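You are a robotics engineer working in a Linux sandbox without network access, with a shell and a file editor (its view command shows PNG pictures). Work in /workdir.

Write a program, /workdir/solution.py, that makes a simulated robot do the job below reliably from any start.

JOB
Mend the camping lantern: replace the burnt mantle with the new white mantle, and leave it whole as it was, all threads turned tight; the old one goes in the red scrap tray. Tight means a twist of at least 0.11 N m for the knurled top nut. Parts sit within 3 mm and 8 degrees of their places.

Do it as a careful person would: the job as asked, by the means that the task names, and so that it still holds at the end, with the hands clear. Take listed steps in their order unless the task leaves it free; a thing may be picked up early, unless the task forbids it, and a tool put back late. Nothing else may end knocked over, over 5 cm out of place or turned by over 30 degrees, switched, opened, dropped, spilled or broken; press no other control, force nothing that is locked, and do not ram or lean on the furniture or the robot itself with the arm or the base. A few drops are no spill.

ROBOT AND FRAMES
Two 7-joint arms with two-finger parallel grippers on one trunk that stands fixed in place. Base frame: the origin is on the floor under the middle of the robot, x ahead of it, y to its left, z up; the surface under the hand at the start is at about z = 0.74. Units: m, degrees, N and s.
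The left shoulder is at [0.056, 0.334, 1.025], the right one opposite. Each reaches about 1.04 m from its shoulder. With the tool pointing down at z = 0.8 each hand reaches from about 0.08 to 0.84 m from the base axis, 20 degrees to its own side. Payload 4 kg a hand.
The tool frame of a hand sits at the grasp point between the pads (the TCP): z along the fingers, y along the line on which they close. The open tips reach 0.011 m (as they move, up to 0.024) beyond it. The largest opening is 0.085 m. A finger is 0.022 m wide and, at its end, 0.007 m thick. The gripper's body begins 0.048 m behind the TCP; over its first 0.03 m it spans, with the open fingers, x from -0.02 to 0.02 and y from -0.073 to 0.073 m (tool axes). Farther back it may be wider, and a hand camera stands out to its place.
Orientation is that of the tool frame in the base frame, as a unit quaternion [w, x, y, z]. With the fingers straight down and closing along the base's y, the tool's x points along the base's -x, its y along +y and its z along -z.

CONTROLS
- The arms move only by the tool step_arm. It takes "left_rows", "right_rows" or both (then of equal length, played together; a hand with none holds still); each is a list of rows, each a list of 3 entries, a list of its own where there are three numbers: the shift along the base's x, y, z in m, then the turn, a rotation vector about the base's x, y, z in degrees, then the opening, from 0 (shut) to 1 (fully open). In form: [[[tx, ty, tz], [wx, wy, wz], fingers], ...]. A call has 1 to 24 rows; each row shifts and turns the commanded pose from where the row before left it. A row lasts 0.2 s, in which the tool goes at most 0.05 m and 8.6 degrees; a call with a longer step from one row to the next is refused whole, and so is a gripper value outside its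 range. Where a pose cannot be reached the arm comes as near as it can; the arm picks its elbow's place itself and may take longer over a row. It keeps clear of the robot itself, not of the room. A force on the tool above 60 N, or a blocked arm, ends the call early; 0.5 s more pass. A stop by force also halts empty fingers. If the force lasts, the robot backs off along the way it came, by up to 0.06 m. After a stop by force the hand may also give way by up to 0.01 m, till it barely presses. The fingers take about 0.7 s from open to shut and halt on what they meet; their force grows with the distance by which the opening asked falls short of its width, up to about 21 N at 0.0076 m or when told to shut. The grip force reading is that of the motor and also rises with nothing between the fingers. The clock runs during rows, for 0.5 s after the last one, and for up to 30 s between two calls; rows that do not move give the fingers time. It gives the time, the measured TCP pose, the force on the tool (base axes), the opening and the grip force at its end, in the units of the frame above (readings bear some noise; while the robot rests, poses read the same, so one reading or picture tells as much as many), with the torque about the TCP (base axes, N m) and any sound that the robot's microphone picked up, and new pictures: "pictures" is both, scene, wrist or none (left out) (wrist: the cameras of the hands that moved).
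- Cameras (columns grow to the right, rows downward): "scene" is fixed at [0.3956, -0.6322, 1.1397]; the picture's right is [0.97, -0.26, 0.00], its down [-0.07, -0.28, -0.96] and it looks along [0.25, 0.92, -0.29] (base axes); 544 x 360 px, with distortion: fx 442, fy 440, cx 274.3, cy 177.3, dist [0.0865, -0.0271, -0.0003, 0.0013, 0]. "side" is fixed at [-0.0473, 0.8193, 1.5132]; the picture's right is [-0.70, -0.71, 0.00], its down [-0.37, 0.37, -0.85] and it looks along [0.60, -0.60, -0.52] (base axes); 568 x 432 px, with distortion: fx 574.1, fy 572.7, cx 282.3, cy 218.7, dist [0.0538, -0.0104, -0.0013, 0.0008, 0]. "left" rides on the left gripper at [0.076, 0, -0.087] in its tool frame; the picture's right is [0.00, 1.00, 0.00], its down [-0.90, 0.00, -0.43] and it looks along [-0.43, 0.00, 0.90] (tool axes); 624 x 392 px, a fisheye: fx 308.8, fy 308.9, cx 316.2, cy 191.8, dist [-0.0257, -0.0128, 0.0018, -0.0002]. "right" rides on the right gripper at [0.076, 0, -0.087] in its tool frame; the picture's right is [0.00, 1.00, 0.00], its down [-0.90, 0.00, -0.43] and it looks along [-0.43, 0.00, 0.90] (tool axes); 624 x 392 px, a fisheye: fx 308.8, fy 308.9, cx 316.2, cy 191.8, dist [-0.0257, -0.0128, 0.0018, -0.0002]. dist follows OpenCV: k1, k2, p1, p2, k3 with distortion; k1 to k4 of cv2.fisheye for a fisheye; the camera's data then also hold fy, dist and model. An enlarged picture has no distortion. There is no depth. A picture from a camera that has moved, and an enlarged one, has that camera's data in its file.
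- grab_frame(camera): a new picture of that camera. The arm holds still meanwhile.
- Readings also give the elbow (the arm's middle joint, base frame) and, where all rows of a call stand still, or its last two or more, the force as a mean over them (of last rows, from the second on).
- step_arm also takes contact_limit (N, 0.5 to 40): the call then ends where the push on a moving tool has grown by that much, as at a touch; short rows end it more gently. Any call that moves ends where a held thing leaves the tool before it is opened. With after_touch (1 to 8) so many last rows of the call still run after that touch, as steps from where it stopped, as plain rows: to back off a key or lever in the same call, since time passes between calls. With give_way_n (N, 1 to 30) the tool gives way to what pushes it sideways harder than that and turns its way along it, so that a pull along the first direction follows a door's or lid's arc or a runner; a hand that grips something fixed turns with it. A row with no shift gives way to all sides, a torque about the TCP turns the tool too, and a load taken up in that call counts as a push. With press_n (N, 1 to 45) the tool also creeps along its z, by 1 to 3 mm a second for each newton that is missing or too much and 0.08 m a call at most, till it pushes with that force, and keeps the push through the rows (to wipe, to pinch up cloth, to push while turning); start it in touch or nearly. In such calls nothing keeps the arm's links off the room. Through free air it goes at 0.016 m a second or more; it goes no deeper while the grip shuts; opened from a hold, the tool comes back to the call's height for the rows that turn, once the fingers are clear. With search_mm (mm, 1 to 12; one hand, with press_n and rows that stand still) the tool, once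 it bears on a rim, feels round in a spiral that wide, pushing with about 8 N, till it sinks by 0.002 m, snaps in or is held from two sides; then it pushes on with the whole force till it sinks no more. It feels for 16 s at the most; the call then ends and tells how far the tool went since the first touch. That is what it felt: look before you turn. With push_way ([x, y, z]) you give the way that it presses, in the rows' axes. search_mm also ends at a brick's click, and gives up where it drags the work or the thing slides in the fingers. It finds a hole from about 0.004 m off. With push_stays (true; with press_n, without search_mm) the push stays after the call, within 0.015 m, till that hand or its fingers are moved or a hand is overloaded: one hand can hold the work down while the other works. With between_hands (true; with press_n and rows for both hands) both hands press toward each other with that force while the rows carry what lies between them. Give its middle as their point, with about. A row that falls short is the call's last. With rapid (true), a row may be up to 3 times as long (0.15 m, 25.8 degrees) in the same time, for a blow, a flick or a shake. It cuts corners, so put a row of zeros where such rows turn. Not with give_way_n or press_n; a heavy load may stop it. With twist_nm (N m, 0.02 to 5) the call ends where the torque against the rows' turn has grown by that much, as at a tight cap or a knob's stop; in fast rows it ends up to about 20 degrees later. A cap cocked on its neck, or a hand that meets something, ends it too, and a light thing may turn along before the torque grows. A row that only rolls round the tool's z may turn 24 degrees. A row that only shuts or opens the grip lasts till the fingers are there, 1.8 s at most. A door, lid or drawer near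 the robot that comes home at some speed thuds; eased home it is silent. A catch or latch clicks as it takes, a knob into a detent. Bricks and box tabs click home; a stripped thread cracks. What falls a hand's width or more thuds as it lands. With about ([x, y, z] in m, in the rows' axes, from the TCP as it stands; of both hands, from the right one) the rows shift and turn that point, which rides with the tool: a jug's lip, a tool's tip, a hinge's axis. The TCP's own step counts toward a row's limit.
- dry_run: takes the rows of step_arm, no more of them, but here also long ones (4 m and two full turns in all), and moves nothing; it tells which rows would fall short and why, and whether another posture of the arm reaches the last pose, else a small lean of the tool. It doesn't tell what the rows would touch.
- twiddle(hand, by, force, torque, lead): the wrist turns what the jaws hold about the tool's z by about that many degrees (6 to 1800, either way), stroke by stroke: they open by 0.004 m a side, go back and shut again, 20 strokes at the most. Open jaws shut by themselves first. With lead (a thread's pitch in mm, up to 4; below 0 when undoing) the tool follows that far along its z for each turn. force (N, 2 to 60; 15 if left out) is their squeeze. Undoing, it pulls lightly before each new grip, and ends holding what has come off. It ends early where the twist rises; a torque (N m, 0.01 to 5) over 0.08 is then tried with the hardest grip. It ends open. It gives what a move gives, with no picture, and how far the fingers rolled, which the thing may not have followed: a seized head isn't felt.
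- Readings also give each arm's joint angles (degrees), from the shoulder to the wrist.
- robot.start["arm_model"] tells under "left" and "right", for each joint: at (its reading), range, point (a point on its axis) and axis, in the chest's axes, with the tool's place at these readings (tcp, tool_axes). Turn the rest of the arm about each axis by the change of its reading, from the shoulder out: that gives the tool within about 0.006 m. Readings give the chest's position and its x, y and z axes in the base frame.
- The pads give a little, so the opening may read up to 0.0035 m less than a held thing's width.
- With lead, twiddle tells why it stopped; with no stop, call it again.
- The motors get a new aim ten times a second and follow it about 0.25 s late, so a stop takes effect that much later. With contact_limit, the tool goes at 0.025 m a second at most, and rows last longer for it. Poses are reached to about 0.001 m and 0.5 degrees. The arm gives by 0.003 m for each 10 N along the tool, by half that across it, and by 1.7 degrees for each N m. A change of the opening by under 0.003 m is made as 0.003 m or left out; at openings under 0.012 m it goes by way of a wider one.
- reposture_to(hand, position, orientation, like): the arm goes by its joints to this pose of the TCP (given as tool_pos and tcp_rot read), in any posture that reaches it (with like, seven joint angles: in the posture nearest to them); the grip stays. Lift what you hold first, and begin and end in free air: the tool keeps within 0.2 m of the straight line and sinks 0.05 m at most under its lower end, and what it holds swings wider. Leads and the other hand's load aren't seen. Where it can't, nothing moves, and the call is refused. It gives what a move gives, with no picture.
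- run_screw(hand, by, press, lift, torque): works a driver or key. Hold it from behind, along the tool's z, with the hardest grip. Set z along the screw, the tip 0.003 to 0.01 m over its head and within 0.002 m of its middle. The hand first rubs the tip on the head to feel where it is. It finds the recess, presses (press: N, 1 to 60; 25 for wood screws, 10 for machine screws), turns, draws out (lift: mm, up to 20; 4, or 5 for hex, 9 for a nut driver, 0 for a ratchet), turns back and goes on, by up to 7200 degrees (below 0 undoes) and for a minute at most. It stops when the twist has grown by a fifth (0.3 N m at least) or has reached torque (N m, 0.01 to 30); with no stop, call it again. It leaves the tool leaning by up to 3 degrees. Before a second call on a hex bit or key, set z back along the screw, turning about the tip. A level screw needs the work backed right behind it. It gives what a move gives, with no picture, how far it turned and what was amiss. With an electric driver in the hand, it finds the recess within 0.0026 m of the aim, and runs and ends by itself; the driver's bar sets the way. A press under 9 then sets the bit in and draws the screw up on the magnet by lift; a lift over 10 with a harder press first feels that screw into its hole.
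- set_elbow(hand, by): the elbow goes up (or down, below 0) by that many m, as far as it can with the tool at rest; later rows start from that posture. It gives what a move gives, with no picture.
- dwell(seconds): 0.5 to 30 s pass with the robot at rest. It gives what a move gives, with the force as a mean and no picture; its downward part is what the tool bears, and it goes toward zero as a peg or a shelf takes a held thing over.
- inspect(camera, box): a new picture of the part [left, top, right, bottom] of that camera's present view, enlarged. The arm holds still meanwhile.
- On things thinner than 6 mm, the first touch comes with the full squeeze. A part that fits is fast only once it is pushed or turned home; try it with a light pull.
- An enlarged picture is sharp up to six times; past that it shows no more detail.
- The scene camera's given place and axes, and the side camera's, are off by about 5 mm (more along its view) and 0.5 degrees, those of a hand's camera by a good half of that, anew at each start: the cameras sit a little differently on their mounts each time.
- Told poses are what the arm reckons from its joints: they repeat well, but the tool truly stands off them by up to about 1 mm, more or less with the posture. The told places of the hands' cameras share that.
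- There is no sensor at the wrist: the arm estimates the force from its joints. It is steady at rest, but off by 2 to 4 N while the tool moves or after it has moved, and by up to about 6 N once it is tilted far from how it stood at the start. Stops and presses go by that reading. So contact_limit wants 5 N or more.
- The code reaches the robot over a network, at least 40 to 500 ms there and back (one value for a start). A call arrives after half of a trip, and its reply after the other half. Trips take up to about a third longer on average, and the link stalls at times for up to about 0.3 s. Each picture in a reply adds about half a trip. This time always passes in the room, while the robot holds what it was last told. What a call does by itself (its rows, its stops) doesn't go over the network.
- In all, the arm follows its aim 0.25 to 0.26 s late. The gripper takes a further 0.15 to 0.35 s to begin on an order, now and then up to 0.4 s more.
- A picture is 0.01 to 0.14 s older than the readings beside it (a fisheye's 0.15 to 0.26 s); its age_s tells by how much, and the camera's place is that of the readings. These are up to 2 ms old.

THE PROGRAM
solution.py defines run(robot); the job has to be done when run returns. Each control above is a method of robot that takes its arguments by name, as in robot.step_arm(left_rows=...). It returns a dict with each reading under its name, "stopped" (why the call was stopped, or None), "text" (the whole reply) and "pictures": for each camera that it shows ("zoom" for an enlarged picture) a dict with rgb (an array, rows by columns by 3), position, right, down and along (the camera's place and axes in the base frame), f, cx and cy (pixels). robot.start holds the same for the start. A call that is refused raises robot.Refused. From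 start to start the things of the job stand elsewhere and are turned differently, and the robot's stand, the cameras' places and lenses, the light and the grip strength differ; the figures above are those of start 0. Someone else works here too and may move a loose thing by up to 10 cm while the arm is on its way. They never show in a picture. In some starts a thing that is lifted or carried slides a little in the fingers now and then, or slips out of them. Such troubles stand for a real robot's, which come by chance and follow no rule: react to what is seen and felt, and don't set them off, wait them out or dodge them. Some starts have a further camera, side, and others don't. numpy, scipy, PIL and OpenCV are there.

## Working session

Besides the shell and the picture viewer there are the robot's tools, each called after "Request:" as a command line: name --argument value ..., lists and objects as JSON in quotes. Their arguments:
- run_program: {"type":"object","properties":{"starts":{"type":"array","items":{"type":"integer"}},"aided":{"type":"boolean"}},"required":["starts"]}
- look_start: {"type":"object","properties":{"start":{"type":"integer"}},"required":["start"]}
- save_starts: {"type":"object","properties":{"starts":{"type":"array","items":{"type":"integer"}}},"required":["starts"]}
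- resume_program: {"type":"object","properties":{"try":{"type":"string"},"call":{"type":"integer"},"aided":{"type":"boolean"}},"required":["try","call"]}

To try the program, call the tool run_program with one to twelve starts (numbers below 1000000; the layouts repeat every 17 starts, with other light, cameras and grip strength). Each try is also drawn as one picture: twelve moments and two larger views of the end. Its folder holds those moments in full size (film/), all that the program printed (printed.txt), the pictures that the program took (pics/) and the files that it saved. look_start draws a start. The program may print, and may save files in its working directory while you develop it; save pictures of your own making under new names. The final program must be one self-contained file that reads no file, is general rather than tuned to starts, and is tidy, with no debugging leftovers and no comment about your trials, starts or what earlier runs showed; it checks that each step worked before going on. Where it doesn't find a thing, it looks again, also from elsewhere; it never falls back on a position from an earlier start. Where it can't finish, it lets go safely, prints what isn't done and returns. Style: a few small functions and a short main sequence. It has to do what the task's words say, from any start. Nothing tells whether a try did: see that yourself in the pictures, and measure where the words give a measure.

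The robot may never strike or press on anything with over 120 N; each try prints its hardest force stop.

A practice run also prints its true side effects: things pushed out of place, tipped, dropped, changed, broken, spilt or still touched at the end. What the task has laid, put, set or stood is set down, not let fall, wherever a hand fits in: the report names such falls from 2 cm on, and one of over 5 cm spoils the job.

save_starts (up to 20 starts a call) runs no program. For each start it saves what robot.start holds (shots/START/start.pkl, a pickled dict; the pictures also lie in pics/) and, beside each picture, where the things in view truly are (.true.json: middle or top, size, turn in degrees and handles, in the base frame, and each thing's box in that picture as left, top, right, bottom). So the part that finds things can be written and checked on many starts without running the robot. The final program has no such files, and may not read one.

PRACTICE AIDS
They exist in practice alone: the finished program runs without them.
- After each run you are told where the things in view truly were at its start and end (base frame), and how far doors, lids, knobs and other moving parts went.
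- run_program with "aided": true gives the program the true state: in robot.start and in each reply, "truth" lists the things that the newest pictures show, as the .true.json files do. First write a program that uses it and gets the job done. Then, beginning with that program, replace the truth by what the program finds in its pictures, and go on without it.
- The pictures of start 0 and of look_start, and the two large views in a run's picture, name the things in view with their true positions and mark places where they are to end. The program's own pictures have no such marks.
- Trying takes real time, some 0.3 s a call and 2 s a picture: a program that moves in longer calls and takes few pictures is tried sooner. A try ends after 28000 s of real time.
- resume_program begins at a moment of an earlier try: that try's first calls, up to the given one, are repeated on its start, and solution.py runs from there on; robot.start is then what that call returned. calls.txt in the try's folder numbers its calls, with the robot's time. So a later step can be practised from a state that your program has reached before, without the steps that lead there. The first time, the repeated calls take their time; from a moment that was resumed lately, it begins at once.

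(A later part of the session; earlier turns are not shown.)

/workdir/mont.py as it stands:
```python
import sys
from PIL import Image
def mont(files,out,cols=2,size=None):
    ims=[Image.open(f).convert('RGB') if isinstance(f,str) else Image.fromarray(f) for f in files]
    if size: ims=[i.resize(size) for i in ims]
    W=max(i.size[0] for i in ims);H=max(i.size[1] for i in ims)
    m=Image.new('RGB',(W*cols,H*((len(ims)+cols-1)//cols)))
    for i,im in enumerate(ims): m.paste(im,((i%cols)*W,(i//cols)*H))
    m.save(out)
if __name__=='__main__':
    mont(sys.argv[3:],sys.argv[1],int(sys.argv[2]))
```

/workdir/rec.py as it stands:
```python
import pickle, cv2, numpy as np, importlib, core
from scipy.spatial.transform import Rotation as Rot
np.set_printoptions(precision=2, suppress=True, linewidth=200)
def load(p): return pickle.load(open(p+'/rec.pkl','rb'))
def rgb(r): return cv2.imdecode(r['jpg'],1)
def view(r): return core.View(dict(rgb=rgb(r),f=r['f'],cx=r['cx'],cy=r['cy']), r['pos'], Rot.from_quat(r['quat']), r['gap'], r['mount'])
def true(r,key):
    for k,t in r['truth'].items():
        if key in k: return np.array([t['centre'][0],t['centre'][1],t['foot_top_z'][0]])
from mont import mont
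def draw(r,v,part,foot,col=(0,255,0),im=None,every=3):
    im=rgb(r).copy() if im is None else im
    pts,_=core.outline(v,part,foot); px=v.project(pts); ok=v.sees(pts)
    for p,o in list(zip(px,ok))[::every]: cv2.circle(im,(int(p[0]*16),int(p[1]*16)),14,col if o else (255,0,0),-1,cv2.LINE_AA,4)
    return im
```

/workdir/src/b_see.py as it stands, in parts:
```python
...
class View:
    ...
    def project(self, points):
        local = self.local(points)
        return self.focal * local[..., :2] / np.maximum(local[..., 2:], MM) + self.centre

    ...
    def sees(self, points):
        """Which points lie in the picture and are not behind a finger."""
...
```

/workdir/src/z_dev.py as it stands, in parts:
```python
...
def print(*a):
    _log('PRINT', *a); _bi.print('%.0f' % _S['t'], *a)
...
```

Request:
run_program --starts '[2,17,24,22,28,23]' --aided true

```text
start 2: the program ran to its end; ended at 932 s after 406 calls; force stops 0; side effects: none; picture: runs/013_start2/film.png
truly, at the start (base frame, m): lantern base middle [0.615, 0.065, 0.818], turned -103.0 degrees; white mantle middle [0.729, 0.08, 0.758], turned 66.0 degrees; lantern globe middle [0.615, 0.065, 0.828], turned -103.0 degrees; heat shield middle [0.615, 0.065, 0.86], turned -103.0 degrees; lantern hood middle [0.615, 0.065, 0.876], turned -103.0 degrees; knurled top nut middle [0.615, 0.065, 0.897], turned -103.0 degrees; burnt mantle middle [0.615, 0.065, 0.824], turned -103.0 degrees; red scrap tray top [0.775, -0.061, 0.744], turned -106.0 degrees
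truly, at the end (base frame, m): lantern base middle [0.616, 0.064, 0.818], turned -103.0 degrees; white mantle middle [0.616, 0.065, 0.824], turned 67.0 degrees; lantern globe middle [0.616, 0.064, 0.828], turned -105.0 degrees; heat shield middle [0.615, 0.064, 0.86], turned -98.0 degrees; lantern hood middle [0.615, 0.064, 0.876], turned -114.0 degrees; knurled top nut middle [0.616, 0.064, 0.897], turned 86.0 degrees; burnt mantle middle [0.778, -0.062, 0.762], turned -112.0 degrees; red scrap tray top [0.775, -0.061, 0.744], turned -106.0 degrees
528 Trying again: the globe slid in the fingers.
926 The lantern is mended.

start 17: the program ran to its end; ended at 999 s after 444 calls; force stops 0; side effects: none; picture: runs/013_start17/film.png
truly, at the start (base frame, m): lantern base middle [0.604, 0.16, 0.818], turned -125.0 degrees; white mantle middle [0.527, -0.077, 0.758], turned 105.0 degrees; lantern globe middle [0.604, 0.16, 0.828], turned -125.0 degrees; heat shield middle [0.604, 0.16, 0.86], turned -125.0 degrees; lantern hood middle [0.604, 0.16, 0.876], turned -125.0 degrees; knurled top nut middle [0.604, 0.16, 0.897], turned -125.0 degrees; burnt mantle middle [0.604, 0.16, 0.824], turned -125.0 degrees; red scrap tray top [0.69, -0.07, 0.744], turned -90.0 degrees
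truly, at the end (base frame, m): lantern base middle [0.605, 0.16, 0.818], turned -125.0 degrees; white mantle middle [0.605, 0.16, 0.824], turned 105.0 degrees; lantern globe middle [0.605, 0.16, 0.828], turned -125.0 degrees; heat shield middle [0.606, 0.16, 0.86], turned -127.0 degrees; lantern hood middle [0.605, 0.16, 0.876], turned -125.0 degrees; knurled top nut middle [0.605, 0.16, 0.897], turned -54.0 degrees; burnt mantle middle [0.691, -0.068, 0.762], turned -125.0 degrees; red scrap tray top [0.69, -0.07, 0.744], turned -90.0 degrees
389 Trying again: the left hand did not get there: out of reach.
620 Trying again: the heat shield slid in the fingers.
995 The lantern is mended.

start 24: the program ran to its end; ended at 587 s after 351 calls; force stops 0; side effects: none; picture: runs/013_start24/film.png
truly, at the start (base frame, m): lantern base middle [0.703, 0.148, 0.818], turned -49.0 degrees; white mantle middle [0.452, 0.009, 0.758], turned -120.0 degrees; lantern globe middle [0.703, 0.148, 0.828], turned -49.0 degrees; heat shield middle [0.703, 0.148, 0.86], turned -49.0 degrees; lantern hood middle [0.703, 0.148, 0.876], turned -49.0 degrees; knurled top nut middle [0.703, 0.148, 0.897], turned -49.0 degrees; burnt mantle middle [0.703, 0.148, 0.824], turned -49.0 degrees; red scrap tray top [0.69, -0.12, 0.744], turned -90.0 degrees; red scrap tray middle [0.69, -0.12, 0.752], turned -90.0 degrees
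truly, at the end (base frame, m): lantern base middle [0.703, 0.148, 0.818], turned -48.0 degrees; white mantle middle [0.452, 0.009, 0.758], turned -120.0 degrees; lantern globe middle [0.703, 0.148, 0.828], turned -48.0 degrees; heat shield middle [0.526, 0.31, 0.75], turned 140.0 degrees; lantern hood middle [0.664, 0.308, 0.752], turned -48.0 degrees; knurled top nut middle [0.563, 0.207, 0.748], turned 80.0 degrees; burnt mantle middle [0.703, 0.148, 0.824], turned -48.0 degrees; red scrap tray top [0.69, -0.12, 0.744], turned -90.0 degrees
398 Trying again: the heat shield slipped out of the fingers.
579 Not finished: the heat shield is nowhere to be seen.

start 22: the program ran to its end; ended at 987 s after 385 calls; force stops 0; side effects: none; picture: runs/013_start22/film.png
truly, at the start (base frame, m): lantern base middle [0.567, 0.235, 0.818], turned -174.0 degrees; white mantle middle [0.694, 0.197, 0.758], turned -49.0 degrees; lantern globe middle [0.567, 0.235, 0.828], turned -174.0 degrees; heat shield middle [0.567, 0.235, 0.86], turned -174.0 degrees; lantern hood middle [0.567, 0.235, 0.876], turned -174.0 degrees; knurled top nut middle [0.567, 0.235, 0.897], turned -174.0 degrees; burnt mantle middle [0.567, 0.235, 0.824], turned -174.0 degrees; red scrap tray top [0.65, -0.02, 0.744], turned -8.0 degrees; red scrap tray middle [0.65, -0.02, 0.752], turned -8.0 degrees
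truly, at the end (base frame, m): lantern base middle [0.568, 0.236, 0.818], turned -174.0 degrees; white mantle middle [0.568, 0.236, 0.824], turned -53.0 degrees; lantern globe middle [0.568, 0.236, 0.828], turned -174.0 degrees; heat shield middle [0.568, 0.236, 0.86], turned -174.0 degrees; lantern hood middle [0.567, 0.236, 0.876], turned -173.0 degrees; knurled top nut middle [0.568, 0.236, 0.897], turned -172.0 degrees; burnt mantle middle [0.651, -0.02, 0.762], turned -175.0 degrees; red scrap tray top [0.65, -0.02, 0.744], turned -8.0 degrees
980 The lantern is mended.

start 28: the program ran to its end; ended at 931 s after 388 calls; force stops 0; side effects: none; picture: runs/013_start28/film.png
truly, at the start (base frame, m): lantern base middle [0.649, 0.128, 0.818], turned -55.0 degrees; white mantle middle [0.448, -0.007, 0.758], turned -131.0 degrees; lantern globe middle [0.649, 0.128, 0.828], turned -55.0 degrees; heat shield middle [0.649, 0.128, 0.86], turned -55.0 degrees; lantern hood middle [0.649, 0.128, 0.876], turned -55.0 degrees; knurled top nut middle [0.649, 0.128, 0.897], turned -55.0 degrees; burnt mantle middle [0.649, 0.128, 0.824], turned -55.0 degrees; red scrap tray top [0.69, -0.12, 0.744], turned -90.0 degrees; red scrap tray middle [0.69, -0.12, 0.752], turned -90.0 degrees
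truly, at the end (base frame, m): lantern base middle [0.65, 0.129, 0.818], turned -55.0 degrees; white mantle middle [0.651, 0.129, 0.824], turned -141.0 degrees; lantern globe middle [0.651, 0.129, 0.828], turned -59.0 degrees; heat shield middle [0.65, 0.128, 0.86], turned -51.0 degrees; lantern hood middle [0.65, 0.128, 0.876], turned -55.0 degrees; knurled top nut middle [0.65, 0.129, 0.897], turned -29.0 degrees; burnt mantle middle [0.693, -0.122, 0.762], turned -53.0 degrees; red scrap tray top [0.69, -0.12, 0.744], turned -90.0 degrees
925 The lantern is mended.

start 23: the program ran to its end; ended at 956 s after 404 calls; force stops 0; side effects: none; picture: runs/013_start23/film.png
truly, at the start (base frame, m): lantern base middle [0.565, 0.18, 0.818], turned -163.0 degrees; white mantle middle [0.602, 0.078, 0.758], turned 37.0 degrees; lantern globe middle [0.565, 0.18, 0.828], turned -163.0 degrees; heat shield middle [0.565, 0.18, 0.86], turned -163.0 degrees; lantern hood middle [0.565, 0.18, 0.876], turned -163.0 degrees; knurled top nut middle [0.565, 0.18, 0.897], turned -163.0 degrees; burnt mantle middle [0.565, 0.18, 0.824], turned -163.0 degrees; red scrap tray top [0.646, -0.035, 0.744], turned -30.0 degrees
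truly, at the end (base frame, m): lantern base middle [0.565, 0.18, 0.818], turned -163.0 degrees; white mantle middle [0.566, 0.18, 0.824], turned 37.0 degrees; lantern globe middle [0.566, 0.181, 0.828], turned -163.0 degrees; heat shield middle [0.566, 0.18, 0.86], turned -163.0 degrees; lantern hood middle [0.565, 0.18, 0.876], turned -156.0 degrees; knurled top nut middle [0.565, 0.18, 0.897], turned -83.0 degrees; burnt mantle middle [0.648, -0.035, 0.762], turned -163.0 degrees; red scrap tray top [0.646, -0.035, 0.744], turned -30.0 degrees
597 Trying again: the hood is not where it was.
951 The lantern is mended.
```

```bash
cd /workdir; grep -B8 -A14 "slipped out" runs/013_start24/log.txt | cut -c1-200; echo; grep -B12 -A3 "slid in" runs/013_start2/log.txt | cut -c1-160; echo; grep -B6 -A2 "Trying" runs/013_start17/log.txt | cut -c1-260; grep -c joints runs/013_*/log.txt
```

```text
 130  380.9 take heat shield
 130  380.9   turn yaw 30
 134  386.9   spot heat shield span 20 sc 0.68 [703.7 147.7 850. ] d [0.8 0.6] err [ 0.7 -0.3] T(703 148 850.0 t0 y-48)
 135  386.9   spot lantern base span 5 sc 0.84 [703.3 147.  740. ] d [ 0.1 -0.1] err [ 0.3 -1. ] T(703 148 740.0 t0 y-48)
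 138  391.2   spot heat shield span 4 sc 0.61 [702.6 147.7 850. ] d [-1.1 -0. ] err [-0.4 -0.3] T(703 148 850.0 t0 y-48)
 141  394.1   note_hold [-0.4  0.2 16.4] w 17.6
 141  394.1 set_down 
 143  397.6   stop left [571.6 295.9 939.6] [-0.2, 0.3, 0.5] stopped in row 6 (left hand): the held thing left  ['heard: thud']
 143  397.6 PRINT Trying again: the heat shield slipped out of the fingers.
 143  397.6 leave_tank 
 148  405.2 find_again heat shield
 148  405.2 search globe's ring
 151  410.9   spot globe's ring span 110 sc 0.68 [732.3 148.9 740. ] d [29.   1.9] err [29.3  0.9] T(703 148 740.0 t0 y-48)
 153  412.6   spot globe's ring span 8 sc 0.38 None   T(703 148 740.0 t0 y-48)
 155  414.2   spot globe's ring span 110 sc 0.48 [665.9 -97.  740. ] d [-37.4 -64. ] err [ -37.1 -245. ] T(703 148 740.0 t0 y-48)
 157  417.0   spot globe's ring span 8 sc 0.26 None   T(703 148 740.0 t0 y-48)
 159  419.7   spot globe's ring span 110 sc 0.43 None   T(703 148 740.0 t0 y-48)
 160  419.7   spot globe's ring span 110 sc 0.58 [732.1 148.5 740. ] d [-111.2    1.5] err [29.1  0.5] T(703 148 740.0 t0 y-48)
 162  421.7   spot globe's ring span 8 sc 0.43 None   T(703 148 740.0 t0 y-48)
 165  423.3   spot globe's ring span 110 sc 0.44 None   T(703 148 740.0 t0 y-48)
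 168  423.3   spot globe's ring span 110 sc 0.74 [528.  285.8 740. ] d [-15.2 -41.2] err [-175.   137.8] T(703 148 740.0 t0 y-48)
 170  427.1   spot globe's ring span 8 sc 0.07 None   T(703 148 740.0 t0 y-48)
 172  429.1   spot globe's ring span 110 sc 0.43 None   T(703 148 740.0 t0 y-48)

 220  494.0   spot white mantle span 10 sc 0.63 [615.2  64.7 806. ] d [ 0.4 -0.4] err [-0.8 -0.3] T(616 65 806.0 t0 y68)
 220  494.0 mount globe
 220  494.0 take globe
 220  494.0   turn yaw 0
 224  499.6   spot globe span 20 sc 0.75 [ 515.7 -115.6  740. ] d [0.  0.1] err [-0.3  0.4] T(516 -116 740.0 t0 y-103)
 227  503.1   spot globe span 4 sc 0.62 [ 515.7 -115.3  740. ] d [-0.   0.3] err [-0.3  0.7] T(516 -116 740.0 t0 y-103)
 232  508.4   note_hold [ 0.3  0.3 37.7] w 54.0
 235  513.2   spot globe span 4 sc 0.63 [614.3  65.3 905.6] d [-0.3 -0.3] err [0.3 0.3] T(614 65 906.0 t0 y-103)
 235  513.2   check_hold [ 0.6 -0.  37.7] w 54.0
 236  513.2   spot lantern base span 8 sc 0.87 [614.9  64.7 740. ] d [ 0.1 -0.3] err [-0.1 -0.3] T(615 65 740.0 t0 y-103)
 240  524.2   stop left [615.9  64.2 858.6] [0.5, 0.1, 0.9] stopped in row 8 (left hand): the force on the too 
 243  528.2   spot globe span 4 sc 0.49 [613.1  64.9 904.7] d [-1.1  0.2] err [-0.9 -0.1] T(614 65 902.0 t0 y-104)
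 243  528.2 PRINT Trying again: the globe slid in the fingers.
 243  528.2 leave_tank 
 243  528.2 set_down 
 246  534.7   stop left [ 515.9 -116.   798.5] [1.2, 0.9, 1.1] stopped in row 10 (left hand): the force on the to 

 148  387.0   joints left [  49.9   77.7  115.6   77.1  -82.9  117.5 -175.3] [577.1 170.7 937.8]
 148  387.0   stop left [577.1 170.7 937.8] [0.7, 0.9, 0.9]  ['left hand out of reach, approached as far as the arm can: row 5 (row 5: joint 6, 7 at its end (1 is at the shoulder); short by 0.027 m and 3.0 degrees)']
 149  387.9   joints left [  49.9   77.6  115.5   77.1  -82.9  117.4 -175.2] [577.3 170.6 938.4]
 149  387.9   stop left [577.3 170.6 938.4] [0.9, 0.7, 1.1]  ['left hand out of reach, approached as far as the arm can: row 1 (row 1: joint 6, 7 at its end (1 is at the shoulder); short by 0.028 m and 3.0 degrees)']
 150  388.7   joints left [  49.9   77.6  115.5   76.9  -82.9  117.4 -175.4] [577.9 169.7 938.4]
 150  388.7   stop left [577.9 169.7 938.4] [0.6, -0.8, 1.4]  ['left hand out of reach, approached as far as the arm can: row 1 (row 1: joint 6, 7 at its end (1 is at the shoulder); short by 0.028 m and 3.0 degrees)']
 150  388.7 PRINT Trying again: the left hand did not get there: out of reach.
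 150  388.7 leave_tank 
 151  390.4   joints left [  49.9   77.6  115.5   76.9  -82.9  117.4 -175.4] [577.9 169.7 938.5]
--
 289  597.1   note_hold [-0.3  0.2 17. ] w 16.4
 292  602.1   spot heat shield span 4 sc 0.70 [603.9 160.2 904.3] d [0.  0.1] err [-1.1  0.2] T(605 160 904.0 t0 y-127)
 292  602.1   check_hold [-0.4  0.3 17. ] w 16.4
 293  602.1   spot lantern base span 8 sc 0.87 [603.7 159.6 740. ] d [-0.1 -0.6] err [-1.3 -0.4] T(605 160 740.0 t0 y-125)
 301  616.3   stop left [604.2 159.5 888.7] [0.3, 0.9, 1.7] stopped in row 4 (left hand): the force on the too 
 304  619.5   spot heat shield span 4 sc 0.57 [604.8 160.5 903.7] d [0.9 0.7] err [0.8 1.5] T(604 159 901.0 t5 y-127)
 304  619.5 PRINT Trying again: the heat shield slid in the fingers.
 304  619.5 leave_tank 
 304  619.5 set_down 
runs/013_start17/log.txt:17
runs/013_start2/log.txt:0
runs/013_start22/log.txt:10
runs/013_start23/log.txt:6
runs/013_start24/log.txt:0
runs/013_start28/log.txt:3
```

View /workdir/runs/013_start24/film.png

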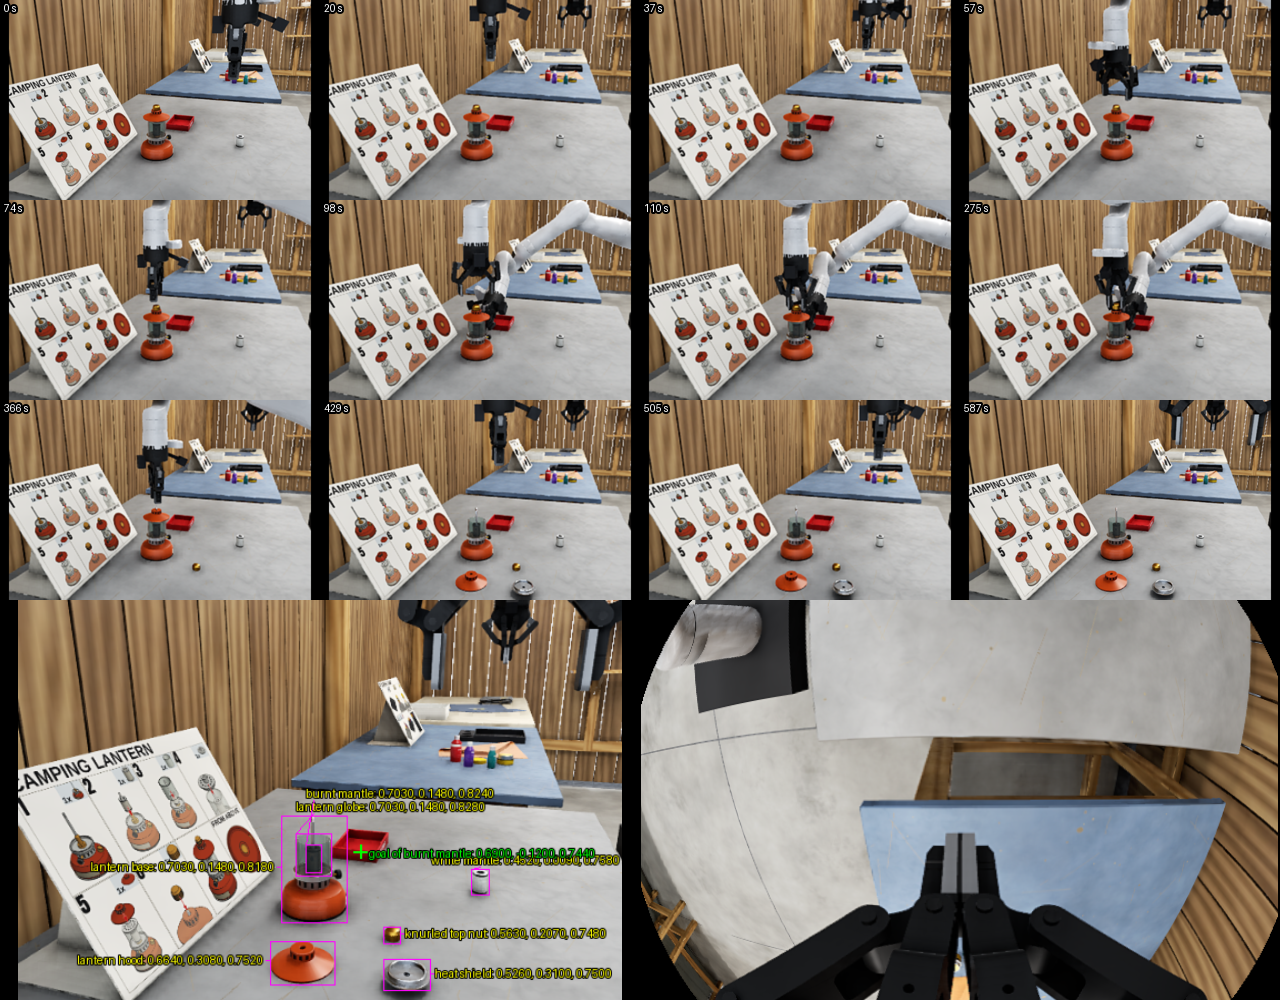

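```bash
cd /workdir && cat > mv.py <<'EOF'
import pickle,sys,numpy as np
from scipy.spatial.transform import Rotation as Rot
np.set_printoptions(precision=0,suppress=True,linewidth=200)
J=pickle.load(open(sys.argv[1]+'/moves.pkl','rb')); a,b=int(sys.argv[2]),int(sys.argv[3]); hand=sys.argv[4] if len(sys.argv)>4 else None
for n,t,ctx,kind,h,j,pos,q,f,w,sh,st in J:
    if a<=n<=b and (hand is None or h==hand):
        r=Rot.from_quat(q,scalar_first=True)
        print(n,'%.0f'%t,(ctx or '')[:14],kind[:4],h[0],j,np.array(pos)*1e3,'yaw %.0f'%np.degrees(np.arctan2(*r.apply([-1,0,0])[1::-1])),'lean %.0f'%np.degrees(np.arccos(-r.as_matrix()[2,2])),(st or '')[:20])
EOF
python mv.py runs/013_start17 1 152 left | awk 'NR<3 || $1>40' | head -70; grep -h joints runs/013_start{22,23,28}/log.txt | cut -c1-110 | awk 'NR%2'
```

```text
1 3  step l [107. -31.  97.  76.  30.  98.  86.] [ 440.  500. 1128.] yaw 90 lean 0 
2 10  repo l [-24.  14.   0.  75.  -0.  91. 114.] [ 440.  500. 1128.] yaw 90 lean 0 
43 49 search lantern step l [ 35.  53. -25.  21.  21. 108. 136.] [ 547.  -72. 1068.] yaw -0 lean 0 
44 51 search lantern step l [  2.  26. -30.  73.  12.  85. 145.] [ 502.  162. 1068.] yaw 4 lean 0 
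46 54 search lantern step l [ 12.  35. -30.  58.  17.  91. 143.] [ 541.   92. 1068.] yaw 0 lean 0 
48 56 search lantern step l [  5.  40. -27.  56.  17.  87. 145.] [ 602.  163. 1028.] yaw 8 lean 0 
50 61 search lantern step l [17. 37.  0. 57. -0. 86. 35.] [ 602.  162. 1028.] yaw 128 lean 0 
52 65 search lantern step l [ 29.  38.  25.  58. -15.  87. -76.] [ 601.  162. 1028.] yaw -112 lean 0 
54 67 search lantern step l [ 30.  41.  26.  69. -17.  74. -73.] [602. 163. 939.] yaw -112 lean 0 
56 69 search lantern step l [ 23.  40.  11.  69.  -7.  72. -20.] [602. 163. 939.] yaw -172 lean 0 
58 72 search lantern step l [15. 40. -4. 69.  3. 71. 33.] [602. 163. 939.] yaw 128 lean 0 
60 75 search lantern step l [  8.  41. -19.  68.  13.  72.  87.] [601. 163. 939.] yaw 68 lean 0 
62 78 search lantern step l [  2.  44. -32.  68.  22.  74. 140.] [602. 163. 939.] yaw 8 lean 0 
64 85 hold_tank  step l [  2.  44. -32.  68.  22.  74. 140.] [602. 163. 939.] yaw 8 lean 0 
65 86 hold_tank  step l [  2.  44. -32.  66.  22.  76. 140.] [603. 159. 947.] yaw 8 lean 0 
67 90 hold_tank  step l [15. 40. -4. 67.  3. 73. 33.] [603. 159. 947.] yaw 128 lean 0 
69 94 hold_tank  step l [ 30.  41.  25.  68. -16.  74. -74.] [604. 159. 946.] yaw -112 lean 0 
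71 99 knob_bearing  step l [14. 40. -6. 68.  4. 73. 40.] [602. 160. 947.] yaw 120 lean 0 
77 113 knob_bearing  step l [14. 40. -6. 68.  4. 73. 40.] [602. 159. 948.] yaw 120 lean 0 
78 115 measure_nut  step l [20. 40.  5. 68. -4. 72. -5.] [603. 160. 938.] yaw 170 lean 0 
80 119 measure_nut  step l [ 10.  41. -14.  68.  10.  72.  66.] [604. 160. 940.] yaw 90 lean 0 
82 120 measure_nut  step l [ 10.  43. -14.  70.  10.  69.  65.] [603. 159. 914.] yaw 90 lean 0 
83 189 measure_nut  twid l [  38.   46.   42.   72.  -30.   74. -167.] [603. 160. 916.] yaw -10 lean 0 
84 191 measure_nut  step l [  38.   46.   42.   72.  -30.   74. -167.] [603. 160. 917.] yaw -10 lean 0 
85 196 measure_nut  step l [17. 40. -1. 68.  0. 72. -8.] [603. 160. 940.] yaw 170 lean 0 
87 199 measure_nut  step l [  8.  42. -20.  67.  14.  73.  63.] [603. 158. 938.] yaw 90 lean 0 
89 201 measure_nut  step l [  7.  43. -20.  70.  14.  70.  63.] [604. 160. 917.] yaw 90 lean 0 
90 202 measure_nut  step l [  8.  43. -20.  70.  14.  70.  63.] [603. 159. 916.] yaw 90 lean 0 
91 203 measure_nut  step l [  7.  43. -20.  70.  14.  69.  63.] [603. 160. 917.] yaw 90 lean 0 
92 204 measure_nut  step l [  8.  43. -20.  70.  14.  70.  63.] [603. 159. 916.] yaw 90 lean 0 
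93 205 measure_nut  step l [  8.  43. -20.  70.  14.  70.  63.] [603. 159. 917.] yaw 90 lean 0 
94 206 measure_nut  step l [  7.  43. -20.  70.  14.  70.  63.] [603. 160. 917.] yaw 90 lean 0 
95 282 measure_nut  twid l [ 28.  42.  22.  71. -16.  70. -96.] [603. 159. 919.] yaw -90 lean 1 
96 284 measure_nut  step l [ 28.  42.  22.  71. -16.  70. -96.] [604. 160. 918.] yaw -90 lean 1 
97 287 measure_nut  step l [16. 40. -2. 68.  2. 72. -8.] [604. 160. 939.] yaw 170 lean 0 
99 291 measure_nut  step l [  7.  42. -21.  68.  15.  72.  63.] [604. 160. 939.] yaw 90 lean 0 
101 292 measure_nut  step l [  7.  43. -21.  69.  15.  71.  62.] [604. 159. 919.] yaw 90 lean 0 
102 293 measure_nut  step l [  7.  43. -21.  70.  15.  70.  62.] [603. 160. 919.] yaw 90 lean 0 
103 294 measure_nut  step l [  6.  43. -21.  69.  15.  70.  63.] [604. 159. 919.] yaw 90 lean 0 
104 295 measure_nut  step l [  7.  43. -21.  70.  15.  70.  62.] [603. 160. 919.] yaw 90 lean 0 
105 296 measure_nut  step l [  6.  43. -21.  69.  15.  70.  63.] [604. 160. 919.] yaw 90 lean 0 
106 297 measure_nut  step l [  7.  43. -21.  69.  15.  70.  62.] [603. 160. 920.] yaw 90 lean 0 
107 325 measure_nut  twid l [  38.   45.   41.   70.  -28.   75. -168.] [604. 160. 925.] yaw -10 lean 0 it has come off its 
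108 327 measure_nut  step l [  38.   44.   41.   70.  -28.   76. -168.] [603. 159. 935.] yaw -10 lean 0 
116 340 set_down  step l [  38.   44.   41.   69.  -28.   77. -168.] [604. 160. 939.] yaw -10 lean 0 
117 342 set_down  step l [  70.   41.   70.   94.  -40.   74. -173.] [464. 100. 938.] yaw -0 lean 0 
118 344 set_down  step l [  66.   55.   61.  104.  -57.   58. -161.] [464. 100. 781.] yaw 0 lean 0 
119 347 set_down  step l [  65.   57.   59.  104.  -59.   57. -160.] [463.  99. 765.] yaw -0 lean 0 stopped in row 11 (l
120 348 let_go  step l [  65.   57.   59.  104.  -59.   57. -160.] [463.  99. 765.] yaw -0 lean 0 
121 350 let_go  step l [  66.   53.   62.  103.  -55.   60. -162.] [463.  99. 799.] yaw -0 lean 0 
123 352 choose_turn ho step l [  66.   54.   62.  103.  -55.   60. -162.] [463.  99. 799.] yaw -0 lean 0 
124 354 choose_turn ho step l [  72.   43.   74.   94.  -43.   76. -171.] [463.  99. 939.] yaw -0 lean 0 
125 356 choose_turn ho step l [  49.   60.   83.   70.  -59.   94. -175.] [604. 160. 939.] yaw 15 lean 0 
128 358 choose_turn ho step l [  50.   60.   83.   69.  -59.   94. -176.] [604. 158. 939.] yaw 15 lean 0 
129 360 choose_turn ho step l [  50.   63.   82.   73.  -61.   91. -174.] [602. 159. 902.] yaw 15 lean 0 
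131 362 choose_turn ho step l [  51.   63.   82.   73.  -61.   90. -174.] [603. 159. 903.] yaw 15 lean 0 
132 363 choose_turn ho step l [  50.   62.   82.   74.  -62.   91. -174.] [603. 159. 903.] yaw 15 lean 0 
133 364 choose_turn ho step l [  50.   62.   82.   73.  -61.   91. -174.] [603. 160. 903.] yaw 15 lean 0 
134 365 choose_turn ho step l [  50.   63.   82.   73.  -61.   91. -174.] [604. 159. 902.] yaw 15 lean 0 
135 366 choose_turn ho step l [  50.   62.   82.   74.  -61.   90. -174.] [603. 159. 903.] yaw 15 lean 0 
136 367 choose_turn ho step l [  50.   62.   82.   74.  -61.   90. -174.] [604. 159. 902.] yaw 15 lean 0 
137 369 choose_turn ho step l [  50.   62.   82.   73.  -61.   91. -174.] [603. 160. 902.] yaw 15 lean 0 
139 371 set_down  step l [  49.   60.   84.   69.  -60.   95. -175.] [603. 160. 944.] yaw 15 lean 0 
140 372 set_down  step l [  65.   51.   94.  102.  -51.   85. -158.] [462. 219. 943.] yaw 15 lean 0 
141 374 set_down  step l [  60.   64.   80.  113.  -68.   72. -148.] [463. 220. 793.] yaw 15 lean 0 
142 377 set_down  step l [  60.   65.   79.  113.  -70.   71. -147.] [463. 220. 778.] yaw 15 lean 0 stopped in row 11 (l
143 379 let_go  step l [  60.   65.   79.  113.  -70.   71. -147.] [463. 219. 778.] yaw 15 lean 0 
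144 380 let_go  step l [  61.   62.   82.  112.  -66.   72. -149.] [463. 219. 808.] yaw 15 lean 0 
146 383 choose_turn he step l [  61.   62.   82.  112.  -66.   72. -149.] [463. 219. 808.] yaw 15 lean 0 
147 385 choose_turn he step l [  65.   51.   93.  103.  -51.   84. -158.] [464. 219. 939.] yaw 15 lean 0 
  93  211.8   joints left [  40.2   42.    53.3   84.8  -34.9   70.8 -171.9] [566.2 234.7 917.4]
 103  292.1   joints left [  41.5   42.7   56.1   85.1  -36.7   71.3 -171.1] [567.1 235.4 918.8]
 112  336.8   joints left [  41.7   42.    57.3   83.1  -36.1   74.5 -171.4] [566.2 234.8 935.9]
 352  818.7   joints left [-16.   43.3 -49.1  82.3  34.3  69.5 173.5] [567.5 235.8 919. ]
 362  899.0   joints left [-17.2  44.1 -51.   82.8  35.6  69.3 172. ] [567.7 235.6 916.9]
 101  277.7   joints left [  41.7   40.7   46.1   82.2  -30.9   69.9 -171.8] [564.4 180.3 920.3]
 120  336.1   joints right [  32.9   16.1   62.7   91.   -26.9   84.2 -174.8] [ 460.8 -361.9 1078.9]
 399  933.6   joints right [  34.1   16.1   63.6   91.1  -27.    84.  -175.3] [ 461.5 -359.8 1078.9]
 100  315.5   joints right [  15.6   17.7   42.1   85.9  -25.7   84.2 -171.8] [ 487.9 -363.9 1073.7]
 385  909.5   joints right [  26.    49.3  113.3   80.5  -52.2  117.2 -175.5] [ 455.6 -453.7 1108.4]
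```

```bash
cd /workdir && for d in runs/012_start{8,13,15} runs/013_start{2,17,22,23,28}; do echo -n "$d: "; awk '/ mount [a-z]/{printf " |%s", $4} /check_hold/{printf "*"} /stop left|stop right/{if(m)printf "%s",""}' $d/log.txt; echo; done; python - <<'EOF'
import pickle,glob,numpy as np
np.set_printoptions(precision=2,suppress=True,linewidth=200)
S=[];Lg=[]
for d in glob.glob('runs/013_*'):
    J=pickle.load(open(d+'/moves.pkl','rb')); last={}
    for n,t,ctx,kind,h,j,pos,q,f,w,sh,st in J:
        pos=np.array(pos)
        if kind=='step_arm' and h in last and not st and np.linalg.norm(sh)>0:
            e=(pos-last[h]-sh)*1e3
            (S if np.linalg.norm(sh)<.002 else Lg).append(np.r_[e,sh*1e3])
        last[h]=pos
S=np.array(S);Lg=np.array(Lg);Lg=Lg[abs(Lg[:,:3]).max(1)<3]
print(len(S),S[:,:3].mean(0),S[:,:3].std(0),[np.corrcoef(S[:,i],S[:,i+3])[0,1].round(2) for i in range(3)]); print(len(Lg),Lg[:,:3].mean(0),Lg[:,:3].std(0))
EOF
grep -h "TWIDDLE" runs/013_start{2,17,22,23,28}/log.txt | grep "torque asked" | sed 's/.*torque.: 0.14}//' | cut -c1-200; grep -h "stop \(right\|left\)" runs/013_*/log.txt | awk '$0~/ 79[0-9]\.[0-9]\]| 80[0-9]\.[0-9]\]/' | grep right | cut -c1-80
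```

```text
runs/012_start8:  |white* |globe* |heat* |hood |hood* |top*
runs/012_start13:  |white* |globe* |heat* |hood* |top*
runs/012_start15:  |white* |globe |globe* |heat |heat* |hood* |top*
runs/013_start2:  |white* |globe* |globe* |heat* |hood* |top*
runs/013_start17:  |white* |globe* |heat* |heat* |hood* |top*
runs/013_start22:  |white* |globe* |heat** |hood* |top*
runs/013_start23:  |white* |globe* |heat* |hood |hood* |top*
runs/013_start28:  |white* |globe* |heat* |hood* |top*
429 [ 0.03 -0.02  0.03] [0.43 0.45 0.44] [np.float64(0.37), np.float64(0.39), np.float64(0.38)]
763 [-0.01  0.01 -0.04] [0.47 0.53 0.52]
 [615.6  64.2 916. ] [1.2, 1.4, 0.7] ['fingers rolled: 439.0', 'strokes: 5', 'stopped: the twist at the wrist rose to the torque asked for'] T(616 64 889.0 t0 y86) T(616 64 740.0 t0 y-103)
 [604.2 160.3 915.9] [-0.8, 1.4, 1.7] ['fingers rolled: 446.0', 'strokes: 5', 'stopped: the twist at the wrist rose to the torque asked for'] T(605 160 889.0 t0 y-54) T(605 160 740.0 t0 y-125)
 [567.4 235.8 915.5] [-0.7, -0.2, -0.3] ['fingers rolled: 390.0', 'strokes: 5', 'stopped: the twist at the wrist rose to the torque asked for'] T(568 236 889.0 t0 y-172) T(568 236 740.0 t0 y-174)
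 [564.9 181.1 914.2] [-0.5, 0.5, 0.6] ['fingers rolled: 430.0', 'strokes: 5', 'stopped: the twist at the wrist rose to the torque asked for'] T(565 180 889.0 t0 y-83) T(565 180 740.0 t0 y-163)
 [649.5 128.5 915.6] [0.6, -1.4, 1.3] ['fingers rolled: 436.0', 'strokes: 5', 'stopped: the twist at the wrist rose to the torque asked for'] T(650 129 889.0 t0 y-29) T(650 129 740.0 t0 y-55)
  75  109.2   stop right [622.1 107.7 794.9] [0.0, -3.4, -0.3] stopped in row 8 
 398  760.5   stop right [623.4 108.1 794.6] [-0.8, -2.3, -0.6] stopped in row 8
  72   96.6   stop right [566.3  37.8 794.1] [0.7, -0.6, 1.9] stopped in row 9 (
 365  703.4   stop right [567.3  36.  793.9] [1.4, -1.7, 2.4] stopped in row 9 (
 339  737.5   stop right [540.8 186.8 794.6] [0.0, -3.2, 2.1] stopped in row 8 (
  76  108.1   stop right [546.7 127.8 794.2] [2.9, -0.8, 3.6] stopped in row 9 (
 358  703.5   stop right [547.3 126.8 793.8] [2.4, 0.8, 3.9] stopped in row 10 (
  65   97.7   stop right [697.9  91.4 793.3] [0.3, -2.0, 1.7] stopped in row 10 
  65   98.5   stop right [634.5  73.8 794.3] [-0.4, 1.5, 0.7] stopped in row 8 (
 338  673.1   stop right [635.1  74.6 794.4] [-0.5, -1.2, -0.4] stopped in row 8
```

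```bash
cd /workdir && python - <<'EOF'
import pickle,glob,numpy as np
np.set_printoptions(precision=2,suppress=True,linewidth=200)
seqs=[]
for d in glob.glob('runs/013_*'):
    J=pickle.load(open(d+'/moves.pkl','rb')); cur={}
    for n,t,ctx,kind,h,j,pos,q,f,w,sh,st in J:
        pos=np.array(pos)
        if h in cur and kind=='step_arm' and not st:
            c,L=cur[h]; c=c+sh; e=(pos-c)*1e3
            if abs(e-L[-1][:3]).max()<3: L.append(np.r_[e,np.linalg.norm(sh)*1e3]); cur[h]=(c,L); continue
        L=[np.zeros(4)]; seqs.append(L); cur[h]=(pos,L)
for lag in (1,2,3,5,10,20):
    D=[]
    for L in seqs:
        L=np.array([l for l in L[1:] if l[3]>0])
        if len(L)>lag: D+=list(L[lag:,:3]-L[:-lag,:3])
    print(lag,len(D),np.std(D,0))
D=[(np.array(L[k])[:3]-L[k-1][:3]) for L in seqs for k in range(2,len(L)) if L[k][3]==0]
print('still',np.std(D,0))
print('first',np.mean([L[1][:3] for L in seqs if len(L)>1],0),np.std([L[1][:3] for L in seqs if len(L)>1],0))
EOF
```

```text
1 1053 [0.45 0.51 0.5 ]
2 929 [0.5  0.51 0.54]
3 806 [0.54 0.55 0.6 ]
5 626 [0.53 0.6  0.66]
10 321 [0.65 0.82 0.74]
20 98 [0.76 1.02 0.99]
still [0.21 0.2  0.31]
first [-0.05  0.02 -0.04] [0.36 0.36 0.31]
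```

```bash
cd /workdir && cat > t5.py <<'EOF'
from rec import *
R=load('runs/013_start24')
for k,t in R[-1]['truth'].items():
    if 'shield' in k: print(t)
def crop(r,p,rad):
    v=view(r); c=v.project(p); h=int(rad*v.focal/np.linalg.norm(p-v.eye)); im=rgb(r)
    return cv2.resize(cv2.getRectSubPix(im,(2*h,2*h),tuple(map(float,c))),(312,312),interpolation=cv2.INTER_CUBIC)
ims=[]
c=[r for r in R if r['n']>150 and view(r).sees(true(r,'shield')[None]+[0,0,.02]).all()]
c.sort(key=lambda r:-view(r).focal/np.linalg.norm(true(r,'shield')-view(r).eye)); ims+=[crop(r,true(r,'shield')+[0,0,.012],.045) for r in c[:2]]
R=load('runs/013_start28')
for key,nm,h,rad in (('shield','heat shield',.01,.04),('white','white mantle',.018,.03),('nut','top nut',.008,.022),('globe','globe',.028,.05),('hood','hood',.012,.055)):
    c=[r for r in R if r['ctx']=='choose_turn '+nm and true(r,key)[2]<.75]
    ims+=[crop(r,true(r,key)+[0,0,h],rad) for r in c[:2]]
mont(ims,'v/a.png',4)
EOF
python t5.py; grep -n "take\|scrap" runs/013_start28/log.txt | cut -c1-60 | head -20; cat dims.py | head -40
```

```text
{'name': 'heat shield', 'centre': [0.526, 0.31, 0.75], 'size': [0.057, 0.057, 0.021], 'yaw': 140.0, 'tilt': 180, 'foot_top_z': [0.74, 0.761]}
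12:  24   30.5 search scrap tray
13:  28   34.5   spot scrap tray span 110 sc 0.00 [ 690.2 -1
14:  30   37.2   spot scrap tray span 8 sc 0.00 [ 695.2 -118
43: 110  351.6 take hood
53: 131  378.5 take heat shield
63: 149  403.6 take globe
73: 167  431.5 scrap burnt mantle
74: 167  431.5 search scrap tray
75: 171  439.2   spot scrap tray span 110 sc 0.00 [ 693.9 -1
76: 173  440.5   spot scrap tray span 8 sc 0.00 [ 691.9 -121
77: 173  440.5 take burnt mantle
87: 193  468.9 search scrap tray
88: 197  475.0   spot scrap tray span 110 sc 0.00 [ 691.9 -1
89: 199  476.2   spot scrap tray span 8 sc 0.00 [ 691.9 -120
91: 199  476.2 take white mantle
104: 225  512.3 take globe
116: 256  556.5 take heat shield
128: 282  591.8 take hood
140: 308  625.4 take top nut
import pickle,sys
from vis import *
from mont import mont
np.set_printoptions(precision=2,suppress=True,linewidth=160)
S=dict(
 hood=dict(rims=[(42.1,1,1),(15,25,1)]),
 base=dict(rims=[(52,0,-1),(32,66,1),(29,66,1),(46,34,-1)]),
 nut=dict(rims=[(8,16,1),(10.5,11.5,1),(10.7,0,-1)]),
 shield=dict(rims=[(28.5,8,1),(9,21,1),(4,21,1)]),
 globe=dict(rims=[(28,56,1),(25.3,56,1),(28,0,-1),(25.3,0,1)],walls=[(28,0,56)]),
 mantle=dict(rims=[(12.5,36,1),(6.8,36,1),(12.5,0,-1)],walls=[(12,3,32)]))
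def tool(r):
    w,x,y,z=r['quat']; return r['pos'],Rot.from_quat([x,y,z,w]).as_matrix(),r['w']
def C(r,n):
    t=[t for k,t in r['truth'].items() if n in k][0]; return np.array([*t['centre'][:2],t['foot_top_z'][0]])
def calib(recs):
    foot0=C(recs[0],'hood'); foot0[2]=0.864; x=np.zeros(8); sh=dict(rims=[(42.1,1,1)])
    sig=np.array([3e-3]*3+[0.006]*3+[1,1])
    for reach in (6e-3,3e-3,1.5e-3,0.7e-3):
        obs=[]
        for r in recs:
            v=View(r['pic'],x[:6],tool(r)); obs.append(edges(v,*outline(sh,foot0+[*x[6:],0],UP,v.eye,80),reach))
        def res(x):
            out=[x/sig]
            for r,(uv,n,w) in zip(recs,obs):
                v=View(r['pic'],x[:6]); P,_=outline(sh,foot0+[*x[6:],0],UP,v.eye,80)
                out.append(((v.project(P)-uv)*n).sum(1)*w/(reach/4))
            return np.concatenate(out)
        f=least_squares(res,x,loss='cauchy',x_scale=1e-3); x=f.x
    return x,foot0+[*x[6:],0],np.median(abs(f.fun[8:]))*reach/4
if __name__=='__main__':
  ims=[]
  for s in (0,1,5,6,9,12):
    rec=pickle.load(open(f'runs/005_start{s}/rec.pkl','rb'))
    cal=[r for r in rec if r['tag']=='cal']
    x,foot,e=calib(cal); print(s,x[:3]*1e3,np.degrees(x[3:6]),x[6:]*1e3,'res mm %.3f'%(e*1e3), cal[0]['pic']['f'])
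    pickle.dump(x[:6],open(f'runs/005_start{s}/mount.pkl','wb'))
    if s==1:
        for r in rec:
            n={'hood_table':'hood','nut_table':'nut','shield_table':'shield','globe_table':'globe','white_table':'white','bare':'base'}.get(r['tag'])
```

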